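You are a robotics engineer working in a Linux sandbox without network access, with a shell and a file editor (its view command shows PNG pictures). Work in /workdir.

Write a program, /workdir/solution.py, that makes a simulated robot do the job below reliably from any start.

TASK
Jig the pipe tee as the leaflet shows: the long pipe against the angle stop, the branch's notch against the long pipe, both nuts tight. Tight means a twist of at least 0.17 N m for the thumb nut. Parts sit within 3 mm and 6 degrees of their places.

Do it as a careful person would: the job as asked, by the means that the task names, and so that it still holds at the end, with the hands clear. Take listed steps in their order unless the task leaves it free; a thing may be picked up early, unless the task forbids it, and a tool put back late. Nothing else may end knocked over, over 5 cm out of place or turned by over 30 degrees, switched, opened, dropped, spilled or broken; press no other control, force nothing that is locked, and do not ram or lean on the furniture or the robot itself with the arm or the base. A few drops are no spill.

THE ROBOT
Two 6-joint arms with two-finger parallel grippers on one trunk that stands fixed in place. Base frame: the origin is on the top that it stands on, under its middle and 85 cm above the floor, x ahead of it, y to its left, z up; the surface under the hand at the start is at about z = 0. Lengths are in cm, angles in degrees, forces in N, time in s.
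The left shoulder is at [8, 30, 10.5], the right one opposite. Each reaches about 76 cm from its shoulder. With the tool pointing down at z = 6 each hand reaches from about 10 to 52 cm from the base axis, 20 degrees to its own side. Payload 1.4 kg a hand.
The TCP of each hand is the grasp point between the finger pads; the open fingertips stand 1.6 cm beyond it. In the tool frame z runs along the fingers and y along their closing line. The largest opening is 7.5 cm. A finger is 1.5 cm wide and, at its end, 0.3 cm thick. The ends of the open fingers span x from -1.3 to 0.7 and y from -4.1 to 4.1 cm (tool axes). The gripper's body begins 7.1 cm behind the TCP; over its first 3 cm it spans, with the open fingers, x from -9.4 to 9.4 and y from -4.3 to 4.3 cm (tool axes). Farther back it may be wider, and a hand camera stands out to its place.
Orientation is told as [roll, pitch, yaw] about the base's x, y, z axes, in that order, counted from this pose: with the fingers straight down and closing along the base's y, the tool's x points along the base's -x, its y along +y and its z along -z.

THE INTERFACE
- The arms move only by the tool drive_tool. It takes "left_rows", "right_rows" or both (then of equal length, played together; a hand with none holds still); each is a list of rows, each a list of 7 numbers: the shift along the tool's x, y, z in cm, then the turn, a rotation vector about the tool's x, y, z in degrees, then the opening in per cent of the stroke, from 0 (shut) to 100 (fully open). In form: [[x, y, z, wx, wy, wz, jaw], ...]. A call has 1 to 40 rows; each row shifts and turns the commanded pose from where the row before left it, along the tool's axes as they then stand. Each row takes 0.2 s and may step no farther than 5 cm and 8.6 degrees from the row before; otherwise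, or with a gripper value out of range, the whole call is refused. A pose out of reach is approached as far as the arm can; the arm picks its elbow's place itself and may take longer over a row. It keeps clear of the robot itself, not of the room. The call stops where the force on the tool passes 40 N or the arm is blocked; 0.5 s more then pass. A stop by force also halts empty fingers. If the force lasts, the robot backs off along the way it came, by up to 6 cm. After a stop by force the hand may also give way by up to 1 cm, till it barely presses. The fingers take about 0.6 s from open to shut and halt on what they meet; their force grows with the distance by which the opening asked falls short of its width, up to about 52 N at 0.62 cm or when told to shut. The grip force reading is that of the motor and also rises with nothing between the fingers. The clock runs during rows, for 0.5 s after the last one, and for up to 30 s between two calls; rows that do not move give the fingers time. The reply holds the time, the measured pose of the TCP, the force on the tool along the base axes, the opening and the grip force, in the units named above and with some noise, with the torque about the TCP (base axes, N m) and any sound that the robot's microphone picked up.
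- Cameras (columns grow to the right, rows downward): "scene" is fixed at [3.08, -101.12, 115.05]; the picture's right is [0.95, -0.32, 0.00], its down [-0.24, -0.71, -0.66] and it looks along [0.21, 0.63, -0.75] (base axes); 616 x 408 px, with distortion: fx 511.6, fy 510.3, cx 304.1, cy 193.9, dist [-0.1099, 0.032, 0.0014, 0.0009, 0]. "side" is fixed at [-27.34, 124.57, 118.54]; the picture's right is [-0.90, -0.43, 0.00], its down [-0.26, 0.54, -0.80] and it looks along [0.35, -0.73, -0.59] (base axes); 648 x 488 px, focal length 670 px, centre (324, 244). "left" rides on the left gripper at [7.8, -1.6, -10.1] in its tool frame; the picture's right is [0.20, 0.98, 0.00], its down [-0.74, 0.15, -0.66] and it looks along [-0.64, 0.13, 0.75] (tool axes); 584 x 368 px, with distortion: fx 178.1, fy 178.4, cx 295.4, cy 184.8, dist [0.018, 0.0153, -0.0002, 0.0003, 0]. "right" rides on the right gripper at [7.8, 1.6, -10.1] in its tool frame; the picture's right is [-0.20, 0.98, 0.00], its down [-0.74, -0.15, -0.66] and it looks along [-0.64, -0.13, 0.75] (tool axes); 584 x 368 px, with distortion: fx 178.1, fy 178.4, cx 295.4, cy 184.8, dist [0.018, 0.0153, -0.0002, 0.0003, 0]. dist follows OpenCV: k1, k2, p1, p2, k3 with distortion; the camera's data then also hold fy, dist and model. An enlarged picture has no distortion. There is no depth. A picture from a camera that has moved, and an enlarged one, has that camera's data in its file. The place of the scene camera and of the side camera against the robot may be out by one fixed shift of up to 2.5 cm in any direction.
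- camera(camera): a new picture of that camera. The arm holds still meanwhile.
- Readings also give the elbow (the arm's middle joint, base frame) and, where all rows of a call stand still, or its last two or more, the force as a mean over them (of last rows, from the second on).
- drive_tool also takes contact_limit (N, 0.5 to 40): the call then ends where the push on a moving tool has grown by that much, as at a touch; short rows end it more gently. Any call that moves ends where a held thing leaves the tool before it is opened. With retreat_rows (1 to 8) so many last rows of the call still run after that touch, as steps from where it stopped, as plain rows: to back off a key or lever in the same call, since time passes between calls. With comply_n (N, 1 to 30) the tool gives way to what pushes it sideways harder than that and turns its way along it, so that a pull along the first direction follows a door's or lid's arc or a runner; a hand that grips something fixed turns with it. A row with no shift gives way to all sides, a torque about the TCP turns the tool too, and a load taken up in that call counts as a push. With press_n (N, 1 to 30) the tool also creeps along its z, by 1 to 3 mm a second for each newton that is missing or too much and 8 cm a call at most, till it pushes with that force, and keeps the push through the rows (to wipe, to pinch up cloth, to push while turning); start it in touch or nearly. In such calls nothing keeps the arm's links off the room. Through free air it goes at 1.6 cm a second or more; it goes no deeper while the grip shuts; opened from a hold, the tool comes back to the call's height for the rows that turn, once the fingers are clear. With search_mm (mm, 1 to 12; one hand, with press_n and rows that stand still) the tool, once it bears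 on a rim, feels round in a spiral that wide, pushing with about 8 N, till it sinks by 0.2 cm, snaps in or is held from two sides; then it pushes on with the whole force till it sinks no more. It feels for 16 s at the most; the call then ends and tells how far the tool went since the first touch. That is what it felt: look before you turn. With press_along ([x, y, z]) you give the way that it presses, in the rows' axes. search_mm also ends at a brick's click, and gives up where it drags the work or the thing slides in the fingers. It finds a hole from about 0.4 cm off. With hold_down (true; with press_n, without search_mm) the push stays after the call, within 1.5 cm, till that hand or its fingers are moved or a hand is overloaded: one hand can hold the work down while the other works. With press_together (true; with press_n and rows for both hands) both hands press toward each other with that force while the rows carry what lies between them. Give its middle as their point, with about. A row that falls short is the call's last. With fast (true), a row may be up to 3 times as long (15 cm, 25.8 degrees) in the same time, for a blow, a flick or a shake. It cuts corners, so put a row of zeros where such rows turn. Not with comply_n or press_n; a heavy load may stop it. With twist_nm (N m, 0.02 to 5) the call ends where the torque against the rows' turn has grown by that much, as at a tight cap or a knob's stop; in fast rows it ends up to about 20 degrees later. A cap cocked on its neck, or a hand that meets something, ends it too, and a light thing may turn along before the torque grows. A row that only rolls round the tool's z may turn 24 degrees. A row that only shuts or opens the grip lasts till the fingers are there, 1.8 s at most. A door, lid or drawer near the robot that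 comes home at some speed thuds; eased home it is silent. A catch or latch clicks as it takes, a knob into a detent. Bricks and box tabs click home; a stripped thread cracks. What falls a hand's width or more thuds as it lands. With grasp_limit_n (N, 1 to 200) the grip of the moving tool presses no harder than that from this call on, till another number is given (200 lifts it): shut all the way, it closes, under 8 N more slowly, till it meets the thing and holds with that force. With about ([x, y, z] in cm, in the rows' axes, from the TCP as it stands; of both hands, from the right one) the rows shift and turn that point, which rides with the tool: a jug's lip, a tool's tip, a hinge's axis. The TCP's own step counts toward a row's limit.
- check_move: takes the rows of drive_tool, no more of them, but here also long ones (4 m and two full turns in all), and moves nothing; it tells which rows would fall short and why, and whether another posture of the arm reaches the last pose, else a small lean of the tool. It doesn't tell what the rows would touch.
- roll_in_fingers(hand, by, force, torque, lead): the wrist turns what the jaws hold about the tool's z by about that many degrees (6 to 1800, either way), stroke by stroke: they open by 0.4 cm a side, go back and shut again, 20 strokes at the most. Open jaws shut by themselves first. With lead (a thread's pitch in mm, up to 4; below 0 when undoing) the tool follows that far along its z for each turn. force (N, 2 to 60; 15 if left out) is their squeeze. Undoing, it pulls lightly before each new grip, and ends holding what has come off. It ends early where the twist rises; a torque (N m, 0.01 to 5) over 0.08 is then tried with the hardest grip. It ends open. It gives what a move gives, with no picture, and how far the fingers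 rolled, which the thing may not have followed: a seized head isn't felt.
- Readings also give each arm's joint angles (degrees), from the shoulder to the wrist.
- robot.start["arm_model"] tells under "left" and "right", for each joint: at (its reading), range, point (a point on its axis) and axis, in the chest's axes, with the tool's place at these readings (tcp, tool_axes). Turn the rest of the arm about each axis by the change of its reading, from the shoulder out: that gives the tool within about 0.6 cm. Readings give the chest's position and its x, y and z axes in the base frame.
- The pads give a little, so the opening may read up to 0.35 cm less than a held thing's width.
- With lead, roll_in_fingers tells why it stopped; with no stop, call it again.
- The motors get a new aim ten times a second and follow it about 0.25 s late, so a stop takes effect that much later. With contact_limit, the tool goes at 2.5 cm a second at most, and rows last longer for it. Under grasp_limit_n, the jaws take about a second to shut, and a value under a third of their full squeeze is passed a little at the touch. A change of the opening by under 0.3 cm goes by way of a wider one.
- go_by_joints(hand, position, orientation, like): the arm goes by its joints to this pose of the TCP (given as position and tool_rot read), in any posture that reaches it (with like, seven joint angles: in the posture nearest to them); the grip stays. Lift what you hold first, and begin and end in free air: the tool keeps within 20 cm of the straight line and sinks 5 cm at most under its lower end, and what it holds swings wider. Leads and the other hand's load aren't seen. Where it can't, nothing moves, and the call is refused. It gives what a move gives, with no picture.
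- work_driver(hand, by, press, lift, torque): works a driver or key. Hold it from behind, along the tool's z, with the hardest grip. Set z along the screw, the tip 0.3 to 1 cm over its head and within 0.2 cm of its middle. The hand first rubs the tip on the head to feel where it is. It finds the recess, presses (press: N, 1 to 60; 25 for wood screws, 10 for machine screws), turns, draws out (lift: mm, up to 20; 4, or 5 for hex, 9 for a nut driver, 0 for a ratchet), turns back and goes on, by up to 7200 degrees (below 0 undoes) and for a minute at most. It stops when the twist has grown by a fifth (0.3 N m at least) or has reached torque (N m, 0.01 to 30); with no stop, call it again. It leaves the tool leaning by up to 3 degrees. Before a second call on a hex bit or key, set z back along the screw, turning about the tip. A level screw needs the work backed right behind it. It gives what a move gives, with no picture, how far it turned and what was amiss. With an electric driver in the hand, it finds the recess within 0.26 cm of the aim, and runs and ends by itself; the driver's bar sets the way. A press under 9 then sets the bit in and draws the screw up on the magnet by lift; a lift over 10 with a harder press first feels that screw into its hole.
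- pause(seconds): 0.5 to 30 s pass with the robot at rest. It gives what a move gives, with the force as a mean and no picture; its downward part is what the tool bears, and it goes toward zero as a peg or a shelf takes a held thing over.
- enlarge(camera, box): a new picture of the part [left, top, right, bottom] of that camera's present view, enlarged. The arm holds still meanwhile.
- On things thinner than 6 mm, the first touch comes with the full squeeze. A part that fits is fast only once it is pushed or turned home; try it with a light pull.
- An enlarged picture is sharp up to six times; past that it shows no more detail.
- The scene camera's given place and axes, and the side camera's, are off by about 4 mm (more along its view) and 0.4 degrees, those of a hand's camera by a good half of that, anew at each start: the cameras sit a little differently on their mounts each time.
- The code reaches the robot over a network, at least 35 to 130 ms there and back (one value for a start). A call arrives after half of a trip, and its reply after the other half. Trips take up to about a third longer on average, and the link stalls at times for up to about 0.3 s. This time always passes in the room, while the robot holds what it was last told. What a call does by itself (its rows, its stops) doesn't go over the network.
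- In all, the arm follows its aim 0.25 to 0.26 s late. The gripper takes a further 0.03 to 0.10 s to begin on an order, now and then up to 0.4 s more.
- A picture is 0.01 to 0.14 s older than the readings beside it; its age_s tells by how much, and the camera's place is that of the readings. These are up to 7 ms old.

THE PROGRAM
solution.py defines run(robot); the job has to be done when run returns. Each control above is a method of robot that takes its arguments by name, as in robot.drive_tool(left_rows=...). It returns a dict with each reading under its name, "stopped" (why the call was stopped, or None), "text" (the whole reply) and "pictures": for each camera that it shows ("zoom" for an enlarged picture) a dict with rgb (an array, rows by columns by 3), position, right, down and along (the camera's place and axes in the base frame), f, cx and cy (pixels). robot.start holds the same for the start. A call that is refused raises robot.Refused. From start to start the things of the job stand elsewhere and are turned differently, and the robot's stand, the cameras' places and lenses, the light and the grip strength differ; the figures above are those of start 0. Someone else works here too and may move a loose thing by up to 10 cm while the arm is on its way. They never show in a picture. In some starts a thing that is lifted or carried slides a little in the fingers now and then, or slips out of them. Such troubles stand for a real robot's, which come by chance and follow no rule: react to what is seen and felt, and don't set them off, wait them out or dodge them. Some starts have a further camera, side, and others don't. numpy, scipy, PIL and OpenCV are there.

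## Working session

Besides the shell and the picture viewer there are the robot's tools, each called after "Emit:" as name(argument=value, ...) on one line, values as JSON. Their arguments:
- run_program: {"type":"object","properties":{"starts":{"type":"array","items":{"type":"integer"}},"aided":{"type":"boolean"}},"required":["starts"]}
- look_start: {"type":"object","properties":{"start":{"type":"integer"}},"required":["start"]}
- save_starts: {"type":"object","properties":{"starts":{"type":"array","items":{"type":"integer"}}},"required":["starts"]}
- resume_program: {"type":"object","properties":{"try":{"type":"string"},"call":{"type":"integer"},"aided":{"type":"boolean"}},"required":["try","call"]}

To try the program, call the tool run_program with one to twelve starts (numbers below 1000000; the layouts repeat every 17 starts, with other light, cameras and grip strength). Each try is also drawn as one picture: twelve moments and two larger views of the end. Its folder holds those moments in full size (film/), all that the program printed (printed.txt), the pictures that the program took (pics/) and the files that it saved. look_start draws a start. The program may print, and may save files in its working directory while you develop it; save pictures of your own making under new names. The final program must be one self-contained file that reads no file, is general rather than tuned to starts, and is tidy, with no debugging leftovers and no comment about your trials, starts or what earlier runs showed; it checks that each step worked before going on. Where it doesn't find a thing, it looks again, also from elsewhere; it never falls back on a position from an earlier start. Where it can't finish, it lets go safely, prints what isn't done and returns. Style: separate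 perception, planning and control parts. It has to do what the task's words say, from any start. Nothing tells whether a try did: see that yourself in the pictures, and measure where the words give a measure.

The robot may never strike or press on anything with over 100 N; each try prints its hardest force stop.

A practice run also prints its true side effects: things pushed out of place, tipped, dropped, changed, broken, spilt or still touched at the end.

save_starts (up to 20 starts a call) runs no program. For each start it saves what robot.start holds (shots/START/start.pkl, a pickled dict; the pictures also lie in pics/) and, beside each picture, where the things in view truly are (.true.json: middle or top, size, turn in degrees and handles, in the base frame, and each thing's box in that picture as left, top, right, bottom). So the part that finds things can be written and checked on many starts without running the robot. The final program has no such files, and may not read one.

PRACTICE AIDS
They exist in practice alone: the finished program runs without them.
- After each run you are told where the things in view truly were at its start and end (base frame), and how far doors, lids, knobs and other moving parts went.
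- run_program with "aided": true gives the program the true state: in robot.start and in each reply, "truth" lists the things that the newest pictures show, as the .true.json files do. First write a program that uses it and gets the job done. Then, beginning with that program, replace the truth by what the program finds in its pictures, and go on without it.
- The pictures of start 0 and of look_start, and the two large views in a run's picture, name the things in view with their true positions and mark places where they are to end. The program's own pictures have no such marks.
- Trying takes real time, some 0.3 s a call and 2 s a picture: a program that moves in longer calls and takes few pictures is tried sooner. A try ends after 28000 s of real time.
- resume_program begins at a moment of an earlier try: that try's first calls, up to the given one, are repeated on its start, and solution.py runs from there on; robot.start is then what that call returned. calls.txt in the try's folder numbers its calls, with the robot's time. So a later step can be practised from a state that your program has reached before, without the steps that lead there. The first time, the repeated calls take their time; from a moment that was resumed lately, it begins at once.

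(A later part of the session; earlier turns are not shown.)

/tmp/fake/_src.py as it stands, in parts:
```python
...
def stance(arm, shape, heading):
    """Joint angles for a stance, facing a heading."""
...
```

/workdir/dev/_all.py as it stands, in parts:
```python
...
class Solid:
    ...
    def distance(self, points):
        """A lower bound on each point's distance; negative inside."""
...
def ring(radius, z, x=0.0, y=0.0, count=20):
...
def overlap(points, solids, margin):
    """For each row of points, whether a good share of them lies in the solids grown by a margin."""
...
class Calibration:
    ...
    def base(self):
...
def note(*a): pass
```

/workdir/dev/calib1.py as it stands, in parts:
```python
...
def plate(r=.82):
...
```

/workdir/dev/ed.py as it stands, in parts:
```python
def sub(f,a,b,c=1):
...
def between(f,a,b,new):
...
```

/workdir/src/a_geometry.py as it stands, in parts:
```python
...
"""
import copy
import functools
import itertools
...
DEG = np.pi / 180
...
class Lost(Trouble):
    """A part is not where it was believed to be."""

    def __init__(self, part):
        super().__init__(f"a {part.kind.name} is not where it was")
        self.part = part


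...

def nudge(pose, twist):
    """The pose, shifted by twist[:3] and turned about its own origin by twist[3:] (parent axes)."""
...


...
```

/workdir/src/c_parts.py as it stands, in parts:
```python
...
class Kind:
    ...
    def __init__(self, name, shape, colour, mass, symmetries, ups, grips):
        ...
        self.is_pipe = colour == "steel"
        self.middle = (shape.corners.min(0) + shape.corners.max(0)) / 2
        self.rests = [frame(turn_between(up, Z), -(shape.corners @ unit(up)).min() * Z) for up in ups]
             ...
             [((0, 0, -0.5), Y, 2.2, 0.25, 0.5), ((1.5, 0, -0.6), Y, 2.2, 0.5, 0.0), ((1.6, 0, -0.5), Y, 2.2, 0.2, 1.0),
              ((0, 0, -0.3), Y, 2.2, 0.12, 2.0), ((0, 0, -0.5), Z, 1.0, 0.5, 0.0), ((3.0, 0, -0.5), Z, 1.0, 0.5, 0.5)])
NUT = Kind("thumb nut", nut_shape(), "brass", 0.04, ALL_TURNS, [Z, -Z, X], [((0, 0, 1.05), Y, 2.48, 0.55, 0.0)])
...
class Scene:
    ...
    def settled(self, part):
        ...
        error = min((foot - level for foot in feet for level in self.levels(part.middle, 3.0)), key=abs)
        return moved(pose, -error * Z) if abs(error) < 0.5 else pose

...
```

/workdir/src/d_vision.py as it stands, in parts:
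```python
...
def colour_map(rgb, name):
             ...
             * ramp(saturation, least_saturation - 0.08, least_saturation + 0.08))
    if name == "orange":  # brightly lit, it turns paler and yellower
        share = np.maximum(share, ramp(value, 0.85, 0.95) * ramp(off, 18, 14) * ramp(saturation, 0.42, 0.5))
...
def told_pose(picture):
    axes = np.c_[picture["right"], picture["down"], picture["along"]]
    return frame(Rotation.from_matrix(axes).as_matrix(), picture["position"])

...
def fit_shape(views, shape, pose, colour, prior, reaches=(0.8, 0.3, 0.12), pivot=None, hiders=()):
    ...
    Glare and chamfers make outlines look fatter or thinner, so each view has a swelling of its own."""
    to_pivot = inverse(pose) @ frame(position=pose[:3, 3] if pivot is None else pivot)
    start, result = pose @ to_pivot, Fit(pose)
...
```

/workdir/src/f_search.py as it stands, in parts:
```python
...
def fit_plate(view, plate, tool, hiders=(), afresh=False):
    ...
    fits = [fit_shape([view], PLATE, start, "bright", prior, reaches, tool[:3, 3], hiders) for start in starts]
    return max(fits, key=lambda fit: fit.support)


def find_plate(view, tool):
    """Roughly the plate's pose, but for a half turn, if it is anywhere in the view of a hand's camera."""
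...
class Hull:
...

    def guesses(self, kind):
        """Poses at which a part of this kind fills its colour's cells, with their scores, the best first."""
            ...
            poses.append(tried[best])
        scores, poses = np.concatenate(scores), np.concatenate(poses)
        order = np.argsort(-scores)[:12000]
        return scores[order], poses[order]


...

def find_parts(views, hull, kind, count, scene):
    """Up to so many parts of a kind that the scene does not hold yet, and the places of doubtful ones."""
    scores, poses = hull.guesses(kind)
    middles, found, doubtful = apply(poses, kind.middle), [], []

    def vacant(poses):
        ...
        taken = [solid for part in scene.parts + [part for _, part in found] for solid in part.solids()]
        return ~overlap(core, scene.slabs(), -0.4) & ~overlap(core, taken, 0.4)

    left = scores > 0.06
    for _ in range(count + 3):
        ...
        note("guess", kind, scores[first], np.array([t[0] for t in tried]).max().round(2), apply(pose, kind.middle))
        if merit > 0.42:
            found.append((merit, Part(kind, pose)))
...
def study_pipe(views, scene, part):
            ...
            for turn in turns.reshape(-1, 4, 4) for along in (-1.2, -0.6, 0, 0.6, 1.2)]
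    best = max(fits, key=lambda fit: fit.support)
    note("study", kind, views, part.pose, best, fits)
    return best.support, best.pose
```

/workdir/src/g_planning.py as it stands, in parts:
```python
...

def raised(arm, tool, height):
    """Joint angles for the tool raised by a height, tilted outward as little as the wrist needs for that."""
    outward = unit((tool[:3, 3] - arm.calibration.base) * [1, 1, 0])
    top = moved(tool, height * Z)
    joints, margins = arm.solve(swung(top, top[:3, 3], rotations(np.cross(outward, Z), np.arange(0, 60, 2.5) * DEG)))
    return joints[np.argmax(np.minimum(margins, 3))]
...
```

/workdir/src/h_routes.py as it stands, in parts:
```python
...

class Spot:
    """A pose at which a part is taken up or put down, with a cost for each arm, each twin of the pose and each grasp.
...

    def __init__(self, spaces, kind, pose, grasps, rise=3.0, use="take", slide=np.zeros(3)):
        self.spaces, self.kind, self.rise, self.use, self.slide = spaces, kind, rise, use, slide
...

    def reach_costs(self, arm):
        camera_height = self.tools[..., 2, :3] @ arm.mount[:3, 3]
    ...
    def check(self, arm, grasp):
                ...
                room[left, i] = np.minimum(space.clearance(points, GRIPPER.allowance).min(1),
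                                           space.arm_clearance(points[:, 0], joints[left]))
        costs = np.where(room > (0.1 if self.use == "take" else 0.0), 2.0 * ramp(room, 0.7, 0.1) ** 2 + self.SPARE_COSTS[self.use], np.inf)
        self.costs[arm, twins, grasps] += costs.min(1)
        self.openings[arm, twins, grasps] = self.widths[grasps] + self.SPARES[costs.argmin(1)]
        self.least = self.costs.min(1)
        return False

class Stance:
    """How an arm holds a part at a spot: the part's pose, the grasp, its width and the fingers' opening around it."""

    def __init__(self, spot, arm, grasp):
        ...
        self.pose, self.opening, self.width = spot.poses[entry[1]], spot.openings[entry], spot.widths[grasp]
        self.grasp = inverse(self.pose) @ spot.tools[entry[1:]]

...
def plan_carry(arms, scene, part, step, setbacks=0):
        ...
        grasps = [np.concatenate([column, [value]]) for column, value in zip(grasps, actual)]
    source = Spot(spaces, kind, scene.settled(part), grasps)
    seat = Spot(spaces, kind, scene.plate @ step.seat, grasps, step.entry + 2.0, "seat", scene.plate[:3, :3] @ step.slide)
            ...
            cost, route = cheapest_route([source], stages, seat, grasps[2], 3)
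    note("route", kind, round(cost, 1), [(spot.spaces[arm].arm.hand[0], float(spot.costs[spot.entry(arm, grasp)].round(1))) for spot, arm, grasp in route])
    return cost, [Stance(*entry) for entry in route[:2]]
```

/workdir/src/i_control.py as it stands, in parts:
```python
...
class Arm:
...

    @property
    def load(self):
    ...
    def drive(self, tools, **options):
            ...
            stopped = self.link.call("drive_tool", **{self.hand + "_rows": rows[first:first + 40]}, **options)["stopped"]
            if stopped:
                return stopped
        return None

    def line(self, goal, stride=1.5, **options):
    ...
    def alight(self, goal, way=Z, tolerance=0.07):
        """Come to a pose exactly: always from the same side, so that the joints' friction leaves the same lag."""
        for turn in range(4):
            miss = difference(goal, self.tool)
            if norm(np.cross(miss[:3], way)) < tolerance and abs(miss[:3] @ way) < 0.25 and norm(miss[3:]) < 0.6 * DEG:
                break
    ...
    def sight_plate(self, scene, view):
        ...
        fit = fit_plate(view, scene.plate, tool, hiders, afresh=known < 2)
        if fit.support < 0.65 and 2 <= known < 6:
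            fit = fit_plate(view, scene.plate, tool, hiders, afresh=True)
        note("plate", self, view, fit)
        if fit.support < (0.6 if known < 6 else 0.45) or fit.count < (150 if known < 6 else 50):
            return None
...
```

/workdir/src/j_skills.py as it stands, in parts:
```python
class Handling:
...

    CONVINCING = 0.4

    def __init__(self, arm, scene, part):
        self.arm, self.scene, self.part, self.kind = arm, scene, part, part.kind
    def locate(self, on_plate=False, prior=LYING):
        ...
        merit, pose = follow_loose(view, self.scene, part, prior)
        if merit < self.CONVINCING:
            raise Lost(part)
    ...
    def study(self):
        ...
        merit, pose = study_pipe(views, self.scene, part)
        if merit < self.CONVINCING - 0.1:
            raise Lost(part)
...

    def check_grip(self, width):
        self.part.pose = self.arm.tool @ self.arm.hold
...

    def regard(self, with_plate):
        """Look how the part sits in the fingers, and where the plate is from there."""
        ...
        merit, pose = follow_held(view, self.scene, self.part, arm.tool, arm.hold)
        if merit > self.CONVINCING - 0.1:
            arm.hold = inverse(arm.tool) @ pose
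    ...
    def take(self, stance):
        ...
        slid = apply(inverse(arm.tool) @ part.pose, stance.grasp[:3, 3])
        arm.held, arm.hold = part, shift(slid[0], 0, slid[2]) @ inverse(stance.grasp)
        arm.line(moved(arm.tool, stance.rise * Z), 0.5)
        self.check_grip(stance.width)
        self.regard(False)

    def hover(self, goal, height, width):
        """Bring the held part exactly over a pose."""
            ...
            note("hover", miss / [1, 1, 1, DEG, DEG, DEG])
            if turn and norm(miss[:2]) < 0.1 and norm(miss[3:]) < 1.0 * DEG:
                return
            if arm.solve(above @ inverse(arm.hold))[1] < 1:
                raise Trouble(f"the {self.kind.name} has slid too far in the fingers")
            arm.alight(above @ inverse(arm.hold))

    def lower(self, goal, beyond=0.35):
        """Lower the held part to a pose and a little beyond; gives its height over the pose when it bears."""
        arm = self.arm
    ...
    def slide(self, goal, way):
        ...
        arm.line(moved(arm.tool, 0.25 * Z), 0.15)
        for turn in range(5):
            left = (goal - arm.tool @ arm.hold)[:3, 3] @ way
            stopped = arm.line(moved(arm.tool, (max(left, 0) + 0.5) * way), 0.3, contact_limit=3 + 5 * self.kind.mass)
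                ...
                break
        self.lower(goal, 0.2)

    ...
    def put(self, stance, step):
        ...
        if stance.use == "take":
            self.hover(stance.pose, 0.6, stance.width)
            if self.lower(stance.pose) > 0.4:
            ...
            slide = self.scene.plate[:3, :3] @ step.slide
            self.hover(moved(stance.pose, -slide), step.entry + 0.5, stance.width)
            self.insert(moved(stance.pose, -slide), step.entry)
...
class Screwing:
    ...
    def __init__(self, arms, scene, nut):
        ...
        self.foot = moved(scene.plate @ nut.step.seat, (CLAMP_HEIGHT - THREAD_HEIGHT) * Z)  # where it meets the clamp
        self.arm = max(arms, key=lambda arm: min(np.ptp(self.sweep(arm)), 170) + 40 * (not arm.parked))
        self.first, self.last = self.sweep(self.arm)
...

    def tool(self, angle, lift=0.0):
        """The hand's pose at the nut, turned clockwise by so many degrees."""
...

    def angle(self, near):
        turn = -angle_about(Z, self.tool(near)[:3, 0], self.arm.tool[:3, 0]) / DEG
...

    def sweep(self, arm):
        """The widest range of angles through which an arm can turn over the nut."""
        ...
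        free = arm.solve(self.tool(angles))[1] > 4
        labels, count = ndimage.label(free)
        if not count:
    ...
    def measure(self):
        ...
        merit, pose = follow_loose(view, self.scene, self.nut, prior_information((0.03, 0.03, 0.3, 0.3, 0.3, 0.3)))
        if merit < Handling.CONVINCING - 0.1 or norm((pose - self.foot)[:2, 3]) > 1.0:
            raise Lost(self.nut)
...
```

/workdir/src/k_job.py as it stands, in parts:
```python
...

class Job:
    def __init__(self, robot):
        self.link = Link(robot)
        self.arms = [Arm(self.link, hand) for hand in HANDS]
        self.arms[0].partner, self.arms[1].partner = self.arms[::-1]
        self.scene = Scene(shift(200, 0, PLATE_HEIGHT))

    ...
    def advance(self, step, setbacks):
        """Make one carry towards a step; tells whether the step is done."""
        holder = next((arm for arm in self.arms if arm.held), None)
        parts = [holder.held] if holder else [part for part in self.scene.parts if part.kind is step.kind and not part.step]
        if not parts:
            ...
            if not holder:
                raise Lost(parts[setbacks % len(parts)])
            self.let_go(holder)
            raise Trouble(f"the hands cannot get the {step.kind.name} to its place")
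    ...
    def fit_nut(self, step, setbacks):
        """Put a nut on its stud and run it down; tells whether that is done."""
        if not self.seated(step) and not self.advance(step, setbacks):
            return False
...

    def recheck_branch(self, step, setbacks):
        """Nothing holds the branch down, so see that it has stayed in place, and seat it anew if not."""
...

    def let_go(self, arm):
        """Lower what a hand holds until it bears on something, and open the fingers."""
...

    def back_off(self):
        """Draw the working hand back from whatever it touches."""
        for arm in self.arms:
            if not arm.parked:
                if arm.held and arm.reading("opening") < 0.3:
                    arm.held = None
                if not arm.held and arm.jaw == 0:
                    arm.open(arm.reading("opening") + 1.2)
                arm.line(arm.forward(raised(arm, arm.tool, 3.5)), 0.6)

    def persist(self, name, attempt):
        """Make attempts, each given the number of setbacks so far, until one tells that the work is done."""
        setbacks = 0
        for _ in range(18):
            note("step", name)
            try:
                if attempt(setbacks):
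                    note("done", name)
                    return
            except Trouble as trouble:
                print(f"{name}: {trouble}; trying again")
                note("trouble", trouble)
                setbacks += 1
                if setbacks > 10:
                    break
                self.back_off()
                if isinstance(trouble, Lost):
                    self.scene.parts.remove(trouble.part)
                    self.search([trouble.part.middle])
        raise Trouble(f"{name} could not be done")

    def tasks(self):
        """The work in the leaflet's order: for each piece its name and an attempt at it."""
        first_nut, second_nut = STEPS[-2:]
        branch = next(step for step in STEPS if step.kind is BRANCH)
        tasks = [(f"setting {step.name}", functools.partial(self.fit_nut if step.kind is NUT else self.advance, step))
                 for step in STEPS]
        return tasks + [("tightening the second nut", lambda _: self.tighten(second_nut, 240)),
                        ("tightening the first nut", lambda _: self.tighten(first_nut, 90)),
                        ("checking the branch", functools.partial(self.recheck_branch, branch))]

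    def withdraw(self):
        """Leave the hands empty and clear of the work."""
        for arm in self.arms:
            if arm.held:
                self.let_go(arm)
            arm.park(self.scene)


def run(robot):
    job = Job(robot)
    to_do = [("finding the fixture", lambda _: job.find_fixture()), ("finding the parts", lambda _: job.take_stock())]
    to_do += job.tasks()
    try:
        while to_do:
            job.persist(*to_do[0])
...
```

```bash
cd /workdir/dev; cat > e1.py <<'E'
from ed import *
sub('a_geometry.py','''    """A part is not where it was believed to be."""

    def __init__(self, part):
        super().__init__(f"a {part.kind.name} is not where it was")
        self.part = part
''','''    """Parts are not, or may not be, where they were believed to be."""

    def __init__(self, *parts, how="is not where it was"):
        super().__init__(f"the {parts[0].kind.name} {how}")
        self.parts = parts


class Dropped(Lost):
    def __init__(self, part):
        super().__init__(part, how="has slipped out of the fingers")
''')
sub('a_geometry.py','''def nudge(pose''','''def squared(pose):
    """The pose without the rounding errors that long chains of products would let grow."""
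    return frame(Rotation.from_matrix(pose[:3, :3]).as_matrix(), pose[:3, 3])


def nudge(pose''')
sub('d_vision.py','''    to_pivot = inverse(pose) @''','''    pose = squared(pose)
    to_pivot = inverse(pose) @''')
sub('d_vision.py','''    axes = np.c_[picture["right"], picture["down"], picture["along"]]
    return frame(Rotation.from_matrix(axes).as_matrix(), picture["position"])''','''    return squared(frame(np.c_[picture["right"], picture["down"], picture["along"]], picture["position"]))''')
sub('d_vision.py','''    if name == "orange":''','''    if name == "blue":  # with a sheen on it, it turns pale
        share = np.maximum(share, 0.7 * ramp(off, 20, 14) * ramp(saturation, 0.16, 0.36) * ramp(value, 0.3, 0.45))
    if name == "orange":''')
sub('f_search.py','''    return max(fits, key=lambda fit: fit.support)


def find_plate''','''    best = max(fits, key=lambda fit: fit.support)
    for _ in range(2 * afresh):  # the pattern of holes also matches one pitch off
        rivals = [fit_shape([view], PLATE, best.pose @ shift(x, y), "bright", prior, reaches[1:], tool[:3, 3], hiders)
                  for x, y, _ in ring(PITCH, 0, count=4)]
        rival = max(rivals, key=lambda fit: fit.support)
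        if rival.support < best.support + 0.02:
            break
        best = rival
    return best


def find_plate''')
sub('f_search.py','''        return ~overlap(core, scene.slabs(), -0.4) & ~overlap(core, taken, 0.4)

    left = scores > 0.06''','''        return ~overlap(core, scene.slabs(), -0.4) & ~overlap(core, taken, 0.4) & ~sunk(kind, poses, scene)

    left = scores > 0.06''')
sub('f_search.py','''    scores, poses = hull.guesses(kind)
''','''    scores, poses = hull.guesses(kind, scene.slabs()[0])
''')
sub('f_search.py','''    def guesses(self, kind):''','''    def guesses(self, kind, plate):''')
sub('f_search.py','''        scores, poses = np.concatenate(scores), np.concatenate(poses)
''','''        scores, poses = np.concatenate(scores), np.concatenate(poses)
        if kind.is_pipe:  # the plate is of steel too
            scores *= np.where(plate.distance(poses[:, :3, 3] * [1, 1, 0] + Z) < 0, 0.6, 1)
''')
sub('f_search.py','''def find_parts(''','''def sunk(kind, poses, scene):
    """Whether a part at these poses would reach into the plate or a board farther than errors explain."""
    corners = apply(poses, np.concatenate([solid.corners for solid in kind.shape.painted]))
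    middles, bottoms = apply(poses, kind.middle), corners[..., 2].min(-1)
    return np.any([(slab.distance(middles * [1, 1, 0] + 0.5 * Z) < -0.45) & (bottoms < slab.high[2] - 0.7)
                   for slab in scene.slabs()], 0)


def find_parts(''')
sub('f_search.py','''        if merit > 0.42:''','''        if merit > kind.convincing + 0.15:''')
sub('c_parts.py','''        self.middle = (shape''','''        self.convincing = 0.33 if self.is_pipe else 0.27  # the least merit of a fit that shows it where it is expected
        self.middle = (shape''')
sub('c_parts.py','if abs(error) < 0.5 else pose','if -0.9 < error < 0.6 else pose')
sub('c_parts.py','''((0, 0, -0.3), Y, 2.2, 0.12, 2.0), ''','''((0, 0, -0.3), Y, 2.2, 0.12, 2.0), ((1.55, 0, -1.1), Y, 2.2, 0.3, 1.0),
              ''')
# handling
sub('j_skills.py','''    CONVINCING = 0.4

''','')
sub('j_skills.py','if merit < self.CONVINCING:','if merit < self.kind.convincing:')
sub('j_skills.py','if merit < self.CONVINCING - 0.1:','if merit < self.kind.convincing:')
sub('j_skills.py','if merit > self.CONVINCING - 0.1:','if merit > self.kind.convincing:')
sub('j_skills.py','merit < Handling.CONVINCING - 0.1','merit < NUT.convincing')
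between('j_skills.py','    def check_grip','    def regard','''    def inspect(self):
        """Go and look whether a part that has been seated is still there."""
        if self.kind.is_pipe:
            return self.study()
        for _ in self.arm.tour(self.scene, self.kind.region(self.part.pose, 0.0), 1):
            self.locate(True)

''')
sub('j_skills.py','''shift(slid[0], 0, slid[2]) @ inverse(stance.grasp)''','''shift(slid[0], 0, slid[2]) @ stance.hold''')
sub('j_skills.py','''        self.check_grip(stance.width)
        self.regard(False)''','''        self.regard(False)''')
sub('j_skills.py','''    def hover(self, goal, height, width):''','''    def hover(self, goal, height):''')
sub('j_skills.py','''        for turn in range(4):
            self.check_grip(width)
''','''        for turn in range(5):
''')
sub('j_skills.py','''            if turn and norm(miss[:2]) < 0.1 and norm(miss[3:]) < 1.0 * DEG:
                return
''','''            slack = 1.0 if turn < 3 else 2.5
            if turn and norm(miss[:2]) < 0.1 * slack and abs(miss[2]) < 0.5 and norm(miss[3:]) < slack * DEG:
                return
''')
sub('j_skills.py','''            arm.alight(above @ inverse(arm.hold))

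''','''            arm.alight(above @ inverse(arm.hold))
        raise Trouble(f"the {self.kind.name} does not come to its place")

''')
sub('j_skills.py','0.6, stance.width)','0.6)')
sub('j_skills.py','step.entry + 0.5, stance.width)','step.entry + 0.5)')
between('j_skills.py','        for turn in range(5):\n            left = (goal','        self.lower(goal, 0.2)','''        stalls = 0
        for _ in range(7):
            left = (goal - arm.tool @ arm.hold)[:3, 3] @ way
            arm.line(moved(arm.tool, (max(left, 0) + 0.5) * way), 0.3, contact_limit=3 + 5 * self.kind.mass + 2 * stalls)
            now = (goal - arm.tool @ arm.hold)[:3, 3] @ way
            note("slide", "%.2f %.2f" % (left, now), arm.reading("contact_force"), (arm.tool @ arm.hold - goal)[2, 3])
            stalls += now > left - 0.1
            if stalls > (2 if now > 0.4 else 0) or now < -self.kind.mass * 2:
                break
''')
# screwing with a tilt
between('j_skills.py','        self.arm = max(arms','    @property','''        choices = [(arm, tilt, *self.sweep(arm, tilt)) for arm in arms for tilt in (0, 2, 4, 6)]
        merits = [min(last - first, 170) + 40 * (not arm.parked) - 8 * tilt for arm, tilt, first, last in choices]
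        self.arm, tilt, self.first, self.last = choices[np.argmax(merits)]
        self.tilt = outward_tilt(self.arm, self.foot, tilt)
        note("screwing", self.arm.hand, tilt, self.first, self.last)

''')
between('j_skills.py','    def tool(self, angle','    def angle','''    def tool(self, angle, lift=0.0, tilt=None):
        """The hand's pose at the nut, turned clockwise by so many degrees."""
        nut = moved(self.foot, (max(self.height, 0) + lift) * Z)
        upright = nut @ spin(Z, -np.asarray(angle)) @ self.GRASP
        return swung(upright, apply(nut, NUT.middle), self.tilt if tilt is None else tilt)

''')
between('j_skills.py','    def sweep','        labels, count','''    def sweep(self, arm, tilt):
        """The widest range of angles through which an arm can turn over the nut, tilted outward by so many degrees."""
        angles, tilt = np.arange(0, 720, 3.0), outward_tilt(arm, self.foot, tilt)
        free = arm.solve(self.tool(angles, 0.4, tilt))[1] > 3
''')
sub('g_planning.py','''def raised(arm''','''def outward_tilt(arm, pose, degrees):
    """The rotation that tilts a tool at a pose away from its arm's base."""
    outward = unit((pose[:3, 3] - arm.calibration.base) * [1, 1, 0])
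    return rotations(np.cross(outward, Z), np.multiply(degrees, DEG))


def raised(arm''')
sub('g_planning.py','''    outward = unit((tool[:3, 3] - arm.calibration.base) * [1, 1, 0])
    top = moved(tool, height * Z)
    joints, margins = arm.solve(swung(top, top[:3, 3], rotations(np.cross(outward, Z), np.arange(0, 60, 2.5) * DEG)))''','''    top = moved(tool, height * Z)
    joints, margins = arm.solve(swung(top, top[:3, 3], outward_tilt(arm, top, np.arange(0, 60, 2.5))))''')
# drops
sub('i_control.py','''            if stopped:
                return stopped
        return None
''','''            self.check_grip(stopped)
            if stopped:
                return stopped
        return None

    def check_grip(self, stopped):
        """Raise Dropped if the fingers have closed on nothing where they held a part."""
        if self.held and stopped and "left the tool" in stopped:
            self.still(3)
        if self.held and self.reading("opening") < 0.3:
            part, part.pose = self.held, self.tool @ self.hold
            self.held = None
            raise Dropped(part)
''')
sub('i_control.py','''            part, part.pose = self.held, self.tool @ self.hold
            self.held = None''','''            part = self.held
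            part.pose, self.held = self.tool @ self.hold, None''')
sub('i_control.py','''        if fit.support < 0.65 and 2 <= known < 6:
            fit = fit_plate(view, scene.plate, tool, hiders, afresh=True)
''','''        if 2 <= known < 6 and fit.support < 0.8 or known >= 6 and fit.support < 0.4 and fit.count > 150:
            rival = fit_plate(view, scene.plate, tool, hiders, afresh=True)
            fit = rival if rival.support > max(fit.support, 0.55) else fit
''')
sub('i_control.py','(0.6 if known < 6 else 0.45)','(0.55 if known < 6 else 0.45)')
# leaning grasps
between('h_routes.py','    def __init__(self, spaces, kind, pose','    def reach_costs','''    def __init__(self, spaces, kind, pose, grasps, rise=3.0, use="take", slide=np.zeros(3), leans=(0,)):
        self.spaces, self.kind, self.rise, self.use, self.slide = spaces, kind, rise, use, slide
        twins = pose @ kind.symmetries
        self.grasps, self.widths = grasps[:2]
        self.poses, self.leans = np.tile(twins, (len(leans), 1, 1)), np.repeat(leans, len(twins))
        self.tools = np.concatenate([leant(twins[:, None] @ self.grasps, lean) for lean in leans])
        self.costs = np.array([self.reach_costs(space.arm) for space in spaces]) + 0.3 * np.abs(self.leans)[:, None]
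        self.openings = np.zeros(self.costs.shape)
        self.least = self.costs.min(1)

''')
sub('h_routes.py','''class Spot:''','''def leant(tools, degrees):
    """Tool poses with their closing lines tipped by an angle. Shutting, the fingers tip the part along."""
    if not degrees:
        return tools
    axes = unit(np.cross(tools[..., :3, 1], Z + 1e-6 * X))
    turns = Rotation.from_rotvec(axes.reshape(-1, 3) * degrees * DEG).as_matrix().reshape(axes.shape + (3,))
    pads = tools[..., :3, 3] + tools[..., :3, 2]
    return frame(turns, pads - np.einsum("...ij,...j->...i", turns, pads)) @ tools


class Spot:''')
sub('h_routes.py','''                                           space.arm_clearance(points[:, 0], joints[left]))
''','''                                           space.arm_clearance(points[:, 0], joints[left]))
                if self.leans[twins].any():
                    local = apply(inverse(self.poses[0]), points)
                    own = np.min([solid.distance(local).min((1, 2)) for solid in self.kind.shape.solids], 0)
                    room[left, i] *= (own > 0.25) | (self.leans[twins[left]] == 0)
''')
sub('h_routes.py','''    """How an arm holds a part at a spot: the part's pose, the grasp, its width and the fingers' opening around it."""''','''    """How an arm takes or leaves a part at a spot: the part's pose, the tool's pose in its frame, the part's pose in
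    the shut hand, its width there and the fingers' opening around it."""''')
sub('h_routes.py','''        self.grasp = inverse(self.pose) @ spot.tools[entry[1:]]''','''        self.grasp, self.hold = inverse(self.pose) @ spot.tools[entry[1:]], inverse(spot.grasps[grasp])''')
sub('h_routes.py','''    source = Spot(spaces, kind, scene.settled(part), grasps)''','''    leans = (0,) if holder or kind.is_pipe or len(kind.symmetries) > 2 else (0, 8, -8, 16, -16, 24, -24)
    source = Spot(spaces, kind, scene.settled(part), grasps, leans=leans)''')
sub('h_routes.py','''float(spot.costs[spot.entry(arm, grasp)].round(1)))''','''float(spot.costs[spot.entry(arm, grasp)].round(1)), int(spot.leans[spot.entry(arm, grasp)[1]]))''')
# job
sub('k_job.py','''                raise Lost(parts[setbacks % len(parts)])
''','''                places = np.array([apply(self.scene.plate, step.seat[:3, 3])] + [part.middle for part in parts])
                near = [part for part in self.scene.parts if not part.step and norm(places - part.middle).min() < 14]
                raise Lost(*parts, *(part for part in near if part not in parts), how="seems to be out of reach")
''')
between('k_job.py','    def recheck_branch','    def let_go','''    def recheck(self, kind):
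        """See that a seated part which nothing holds has stayed in place; if not, its step is open again."""
        part = next((part for part in self.scene.parts if part.kind is kind and part.step), None)
        if part:
            step, part.step = part.step, None
            self.done.discard(f"setting {step.name}")
            Handling(self.nearest_worker(part), self.scene, part).inspect()
            if step.fits(self.scene.plate, part.pose):
                part.pose, part.step = self.scene.plate @ step.seat, step
        return bool(part and part.step)

''')
between('k_job.py','    def back_off','    def withdraw','''    def back_off(self):
        """Draw the working hand back from whatever it touches."""
        for arm in self.arms:
            if not arm.parked:
                if not arm.held and arm.jaw == 0:
                    arm.open(arm.reading("opening") + 1.2)
                arm.line(arm.forward(raised(arm, arm.tool, 3.5)), 0.6)

    def recover(self, trouble):
        """Get clear, find what has been lost, and look at what a falling part may have struck."""
        try:
            self.back_off()
        except Dropped as dropped:
            return self.recover(dropped)
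        if isinstance(trouble, Lost):
            self.scene.parts = [part for part in self.scene.parts if part not in trouble.parts]
            self.done -= {f"setting {part.step.name}" for part in trouble.parts if part.step}
            self.search([part.middle for part in trouble.parts])
        if isinstance(trouble, Dropped) and self.scene.slabs()[0].distance(trouble.parts[0].middle * [1, 1, 0]) < 5:
            seated = [part.kind for part in self.scene.parts if part.step]
            for kind, holder in ((STOP, PIN), (LONG_PIPE, CLAMP)):
                if holder not in seated:
                    self.recheck(kind)

    def tasks(self):
        """The work in the leaflet's order: for each piece its name and an attempt, which is given the number of
        setbacks so far and tells whether the piece is done."""
        first_nut, second_nut = STEPS[-2:]
        return {"finding the fixture": lambda _: self.find_fixture(), "finding the parts": lambda _: self.take_stock(),
                **{f"setting {step.name}": functools.partial(self.fit_nut if step.kind is NUT else self.advance, step)
                   for step in STEPS},
                "tightening the second nut": lambda _: self.tighten(second_nut, 240),
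                "tightening the first nut": lambda _: self.tighten(first_nut, 90),
                "checking the branch": lambda _: self.recheck(BRANCH)}

    def work(self):
        """Make attempts at the first piece of work that is open until none is; gives the names of those left undone."""
        tasks, attempts, setbacks, trouble = self.tasks(), collections.Counter(), collections.Counter(), None
        while True:
            undone = [name for name in tasks if name not in self.done]
            name = undone[0] if undone else None
            if not undone or attempts[name] >= self.MOST_ATTEMPTS:
                return undone
            attempts[name] += 1
            try:
                if trouble:
                    self.recover(trouble)
                    trouble = None
                    continue
                note("step", name)
                if tasks[name](setbacks[name]):
                    self.done.add(name)
                    note("done", name)
            except Trouble as new_trouble:
                trouble = new_trouble
                setbacks[name] += 1
                print(f"While {name}: {trouble}.")
                note("trouble", trouble)

''')
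between('k_job.py','def run(robot)',None,'''def run(robot):
    job = Job(robot)
    undone = job.work()
    print(f"Giving up. Not done: {', '.join(undone)}." if undone else "The tee is jigged and both nuts are tight.")
    job.withdraw()
''')
between('k_job.py','    def withdraw','\n\ndef run','''    def withdraw(self):
        """Leave the hands empty and clear of the work."""
        for arm in self.arms * 2:
            try:
                if arm.held:
                    self.let_go(arm)
                arm.park(self.scene)
            except Trouble as trouble:
                print(f"While drawing back the {arm.hand} arm: {trouble}.")
''')
sub('k_job.py','''class Job:
    def __init__(self, robot):
''','''class Job:
    MOST_ATTEMPTS = 30  # at one piece of the work, counting each carry and each recovery

    def __init__(self, robot):
        self.done = set()
''')
sub('k_job.py','''        holder = next((arm for arm in self.arms if arm.held), None)
        parts =''','''        if self.seated(step):
            return True
        holder = next((arm for arm in self.arms if arm.held), None)
        if holder and holder.held.kind is not step.kind:
            self.let_go(holder)
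            return False
        parts =''')
sub('k_job.py','if not self.seated(step) and not self.advance(step, setbacks):','if not self.advance(step, setbacks):')
sub('a_geometry.py','import copy\n','import collections\nimport copy\n')
E
python e1.py && grep -n "def frame" -A5 ../src/a_geometry.py; python plan.py 16 8 12 1
```

```text
69:def frame(rotation=np.eye(3), position=np.zeros(3)):
70-    pose = np.zeros(np.broadcast_shapes(np.shape(rotation)[:-2], np.shape(position)[:-1]) + (4, 4))
71-    pose[..., :3, :3], pose[..., :3, 3], pose[..., 3, 3] = rotation, position, 1
72-    return pose
73-
74-
16 ang:L4.0[15,15]L0.0[8,8] loc:L0.4[15,15] loc:L0.9[15,15] vee:L5.3[23,23] vee:L3.0[15,15] vee:L10.0[24,0] lon:L0.2[0,15] bra:L1.1[0,0] bri:NONE thu:L0.1[8,8] thu:L0.2[8,8] 9s
8 ang:L0.1[8,8] loc:L0.3[15,15] loc:L0.5[15,15] vee:L3.4[8,8] vee:L5.8[0,0]R1.8[8,8] vee:L13.9[0,0]R10.9[45,45]L3.8[52,38] lon:R0.2[0,15] bra:R1.1[0,0] bri:R1.1[2,23] thu:R4.5[30,30] thu:R2.6[15,15] 15s
12 ang:L0.1[8,8] loc:L0.3[15,15] loc:L0.5[15,15] vee:L3.4[8,8] vee:L4.9[0,0]R1.8[8,8] vee:L0.6[8,8] lon:R0.2[0,15] bra:R1.1[0,0] bri:R16.3[15,15]R10.5[30,60]R4.0[60,30] thu:R2.3[15,15] thu:R3.6[38,38] 12s
1 ang:L0.0[0,0] loc:L0.0[0,0] loc:L0.0[0,0] vee:L3.1[0,0] vee:L2.8[15,15] vee:L0.3[8,8] lon:R1.0[8,17] bra:R1.3[7,7] bri:R6.7[17,15] thu:L0.9[15,15] thu:L2.2[23,23] 6s
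```

```bash
cd /workdir; ls; ls src dev; wc -l src/*.py; cat solution.py; cat dev/x.py; cat dev/cfg.json; cat dev/hooks.py
```

```text
dev
pics
runs
shots
solution.py
src
src_old
start0
dev:
__pycache__
_all.py
a.png
b.png
bench.py
cal1.pkl
cal2.pkl
calib0.py
calib1.py
calib2.py
calib3.py
cfg.json
det.py
dims.py
dims2.py
dims3.py
dims4.py
e1.py
ed.py
ex1.py
fake.py
hooks.py
kin0.py
lg
lib.py
lt
mont.py
off.py
p1.txt
p2.txt
plan.py
rect.py
s_close.py
sc0.png
sc1.png
sc2.png
show.py
study.py
summ.py
summ.txt
summ2.py
t.py
t_ik.py
x.py

src:
__pycache__
a_geometry.py
b_shapes.py
c_parts.py
d_vision.py
e_calibration.py
f_search.py
g_planning.py
h_routes.py
i_control.py
j_skills.py
k_job.py
   224 src/a_geometry.py
   159 src/b_shapes.py
   358 src/c_parts.py
   235 src/d_vision.py
    64 src/e_calibration.py
   306 src/f_search.py
   178 src/g_planning.py
   166 src/h_routes.py
   237 src/i_control.py
   319 src/j_skills.py
   250 src/k_job.py
  2496 total
import sys; sys.path[:0]=['/workdir/dev']
from hooks import *
import json,resource
def run(robot):
    S=load();L=install(S,robot);log=L['log'];cfg=json.load(open('/workdir/dev/cfg.json'))
    try:
        if robot.start['time_s']>0.5:
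            job,L['start']=load_state(S,robot);L['job']=job
        else:
            job=L['job']=S.Job(robot);L['start']=dict(robot.start)
            job.persist('fixture',lambda _:job.find_fixture());job.persist('stock',lambda _:job.take_stock());save_state(S,job,L,'stock')
        save=lambda t:save_state(S,job,L,t)
        def tasks(a=0,b=99):
            for i,(name,f) in enumerate(job.tasks()):
                if a<=i<b and not(i<9 and job.seated(S.STEPS[i])): L['troubles']=0;job.persist(name,f);save(name)
        exec(open(cfg['script']).read(),dict(S.__dict__,S=S,job=job,L=L,log=log,robot=robot,save=save,tasks=tasks,start=int(os.getcwd().split('start')[-1])))
    except Exception: log(traceback.format_exc()[-900:]);print(traceback.format_exc()[-150:])
    pickle.dump(dict(notes=L['notes'],calls=L['calls'],plate=job.scene.plate),open('out.pkl','wb'));print('real %.0f cpu %.0f MB %.0f'%(time.time()-L['t0'],time.process_time(),resource.getrusage(0).ru_maxrss/1e3))
tasks()
with Screwing(job.workers,job.scene,job.seated(STEPS[-1])) as s:
    if s.at>s.last-30: s.swing(s.last-30,8)
    s.arm.shut(s.WIDTH);a0=s.at
    for k in range(8):
        s.arm.link.call('drive_tool',**{s.arm.hand+'_rows':[[0,0,0,0,0,1.5,0]]+[[0]*7]*3})
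        log('static',k,'%.1f'%(s.angle(a0)-a0),s.arm.reading('moment'))
        if abs(s.arm.reading('moment')[2])>0.3: break
    s.arm.link.call('drive_tool',**{s.arm.hand+'_rows':[[0,0,0,0,0,-1.0*(k+1),0]]})
    s.arm.open(s.OPENING)
job.withdraw()
{"script":"/workdir/dev/x.py","troubles":4}
"""development wrapper: logs calls, saves views"""
import json,os,sys,time,pickle,traceback,importlib.util,glob
import numpy as np, cv2
cv2.setNumThreads(1)
np.set_printoptions(precision=2,suppress=True,linewidth=170)
def load():
    import types
    src=''.join(open(f).read() for f in sorted(glob.glob('/workdir/src/[a-z]_*.py')))
    m=types.ModuleType('_all');m.__file__='_src.py';m.note=lambda *a:None;open('_src.py','w').write(src);sys.modules['_all']=m;exec(compile(src,'_src.py','exec'),m.__dict__);return m
def pack(v):
    return dict(rgb=cv2.imencode('.png',v.raw)[1],focal=v.focal,centre=v.centre,pose=v.pose,riders=[s.corners for s in v.riders],valid=np.packbits(v.valid>.5),size=v.size)
def install(S,robot):
    L=dict(notes=[],calls=[],f=open('log.txt','w'),t0=time.time(),n=0)
    def log(*a): print(f"[{L['n']} {L.get('t',0):.0f}s {time.time()-L['t0']:.0f}r]",*a,file=L['f'],flush=True)
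    L['log']=log
    L['y0']={0:-9,1:6,2:1,3:-9,4:-9,5:21,6:-4,7:11,8:-9,9:1,10:31,11:-9,12:-9,13:1,14:6,15:-9,16:41}[int(os.getcwd().split('start')[-1])%17] if 'start' in os.getcwd() else None
    call0=S.Link.call
    def call(self,control,**k):
        r=call0(self,control,**k);L['n']+=1;L['t']=self.readings['time_s']
        if 'time_s' in r: L['lastmove']=L['n']
        if r.get('stopped') and 'as much as was asked' not in r['stopped']: log('   stopped:',control,r['stopped'][:230])
        if r.get('truth'): L['truth']=r['truth']
        if control=='drive_tool' and not r.get('stopped') and ('out of reach' in r['text'] or 'sound' in r['text']): log('   text:',[l[:160] for l in r['text'].split('\n') if 'out of reach' in l or 'sound' in l])
        L['calls'].append((control,k,{a:b for a,b in r.items() if a!='pictures'}))
        return r
    S.Link.call=call
    init0=S.View.__init__
    def init(self,picture,*a,**k):
        init0(self,picture,*a,**k);self.call=L['n']
    S.View.__init__=init
    def note(what,*a):
        if what=='plate':
            arm,view,fit=a;plate=L['job'].scene.plate;t=arm.tool;d=S.difference(plate@S.inverse(fit.pose)@t,t)
            log('plate',arm.hand,'sup %.2f n %d'%(fit.support,fit.count),d[:3],d[3:]/S.DEG)
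            L['notes'].append(('plate',meta(view),fit.pose,fit.support))
        elif what=='part':
            label,kind,view,pose,fit=a;d=S.difference(fit.pose,pose)
            log(label,kind,'sup %.2f n %d'%(fit.support,fit.count),fit.pose[:3,3],'d',d[:3],d[3:]/S.DEG)
            truth_line(kind,fit.pose)
            L['notes'].append(('part',meta(view),fit.pose,fit.support,kind.name,label,pose))
        elif what=='study':
            kind,views,pose,fit,fits=a
            log('study',kind,'sup %.2f n %d'%(fit.support,fit.count),fit.pose[:3,3],'axis',fit.pose[:3,2],'x',fit.pose[:3,0],np.array(sorted([f.support for f in fits])[::-3][:6]))
            truth_line(kind,fit.pose);L['notes'].append(('study',meta(views[0]),[meta(v) for v in views],kind.name,pose,fit.pose,L['job'].scene.plate))
        elif what=='trouble':
            log(what,*a);L['troubles']=L.get('troubles',0)+1
            if L['troubles']>json.load(open('/workdir/dev/cfg.json')).get('troubles',3): raise RuntimeError('too many troubles')
        elif what=='fixed': L['notes'].append(('fixed',meta(a[1])))
        else: log(what,*a)
    def truth_line(kind,pose):
        tr=[t for t in L.get('truth',[]) if t['name'].endswith(kind.name)];y0=L.get('y0')
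        if tr and y0 is not None:
            m=S.apply(S.shift(32.5,y0,3)@S.inverse(L['job'].scene.plate)@pose,kind.middle);t=min(tr,key=lambda t:S.norm(m-t['centre']))
            L['f'].write('        err %s true %s yaw %s tilt %s\n'%(m-t['centre'],np.array(t['centre'])-[32.5,y0,3],t['yaw'],t['tilt']))
    def meta(v): return dict(call=v.call,pose=v.pose,riders=[s.corners for s in v.riders])
    L['meta']=meta
    S.note=note
    return L

def save_state(S,job,L,tag):
    class P(pickle.Pickler):
        def persistent_id(s,o):
            if isinstance(o,(S.Kind,S.Step)): return o.name
    d=dict(start={k:v for k,v in L['start'].items() if k!='truth'},scene=job.scene,arms=[{k:v for k,v in a.__dict__.items() if k not in('link','partner','view')} for a in job.arms],
           extra={k:v for k,v in job.__dict__.items() if k not in('link','arms','scene')})
    P(open(f"state_{job.link.readings['time_s']:.2f}.pkl",'wb')).dump(d);L['log']('STATE',tag,'resume at',L.get('lastmove'))
def load_state(S,robot,path=None):
    class U(pickle.Unpickler):
        def persistent_load(s,n): return [o for o in S.KINDS+S.STEPS if o.name==n][0]
    f=path or sorted(glob.glob(f"/workdir/runs/*_start{os.getcwd().split('start')[-1]}/state_{robot.start['time_s']:.2f}.pkl"))[-1]
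    d=U(open(f,'rb')).load()
    class R: start=d['start']
    job=S.Job(R);job.link.robot=robot;job.link.readings.update(robot.start);job.scene=d['scene'];job.__dict__.update(d['extra'])
    for a,x in zip(job.arms,d['arms']): a.__dict__.update(x)
    return job,d['start']
```

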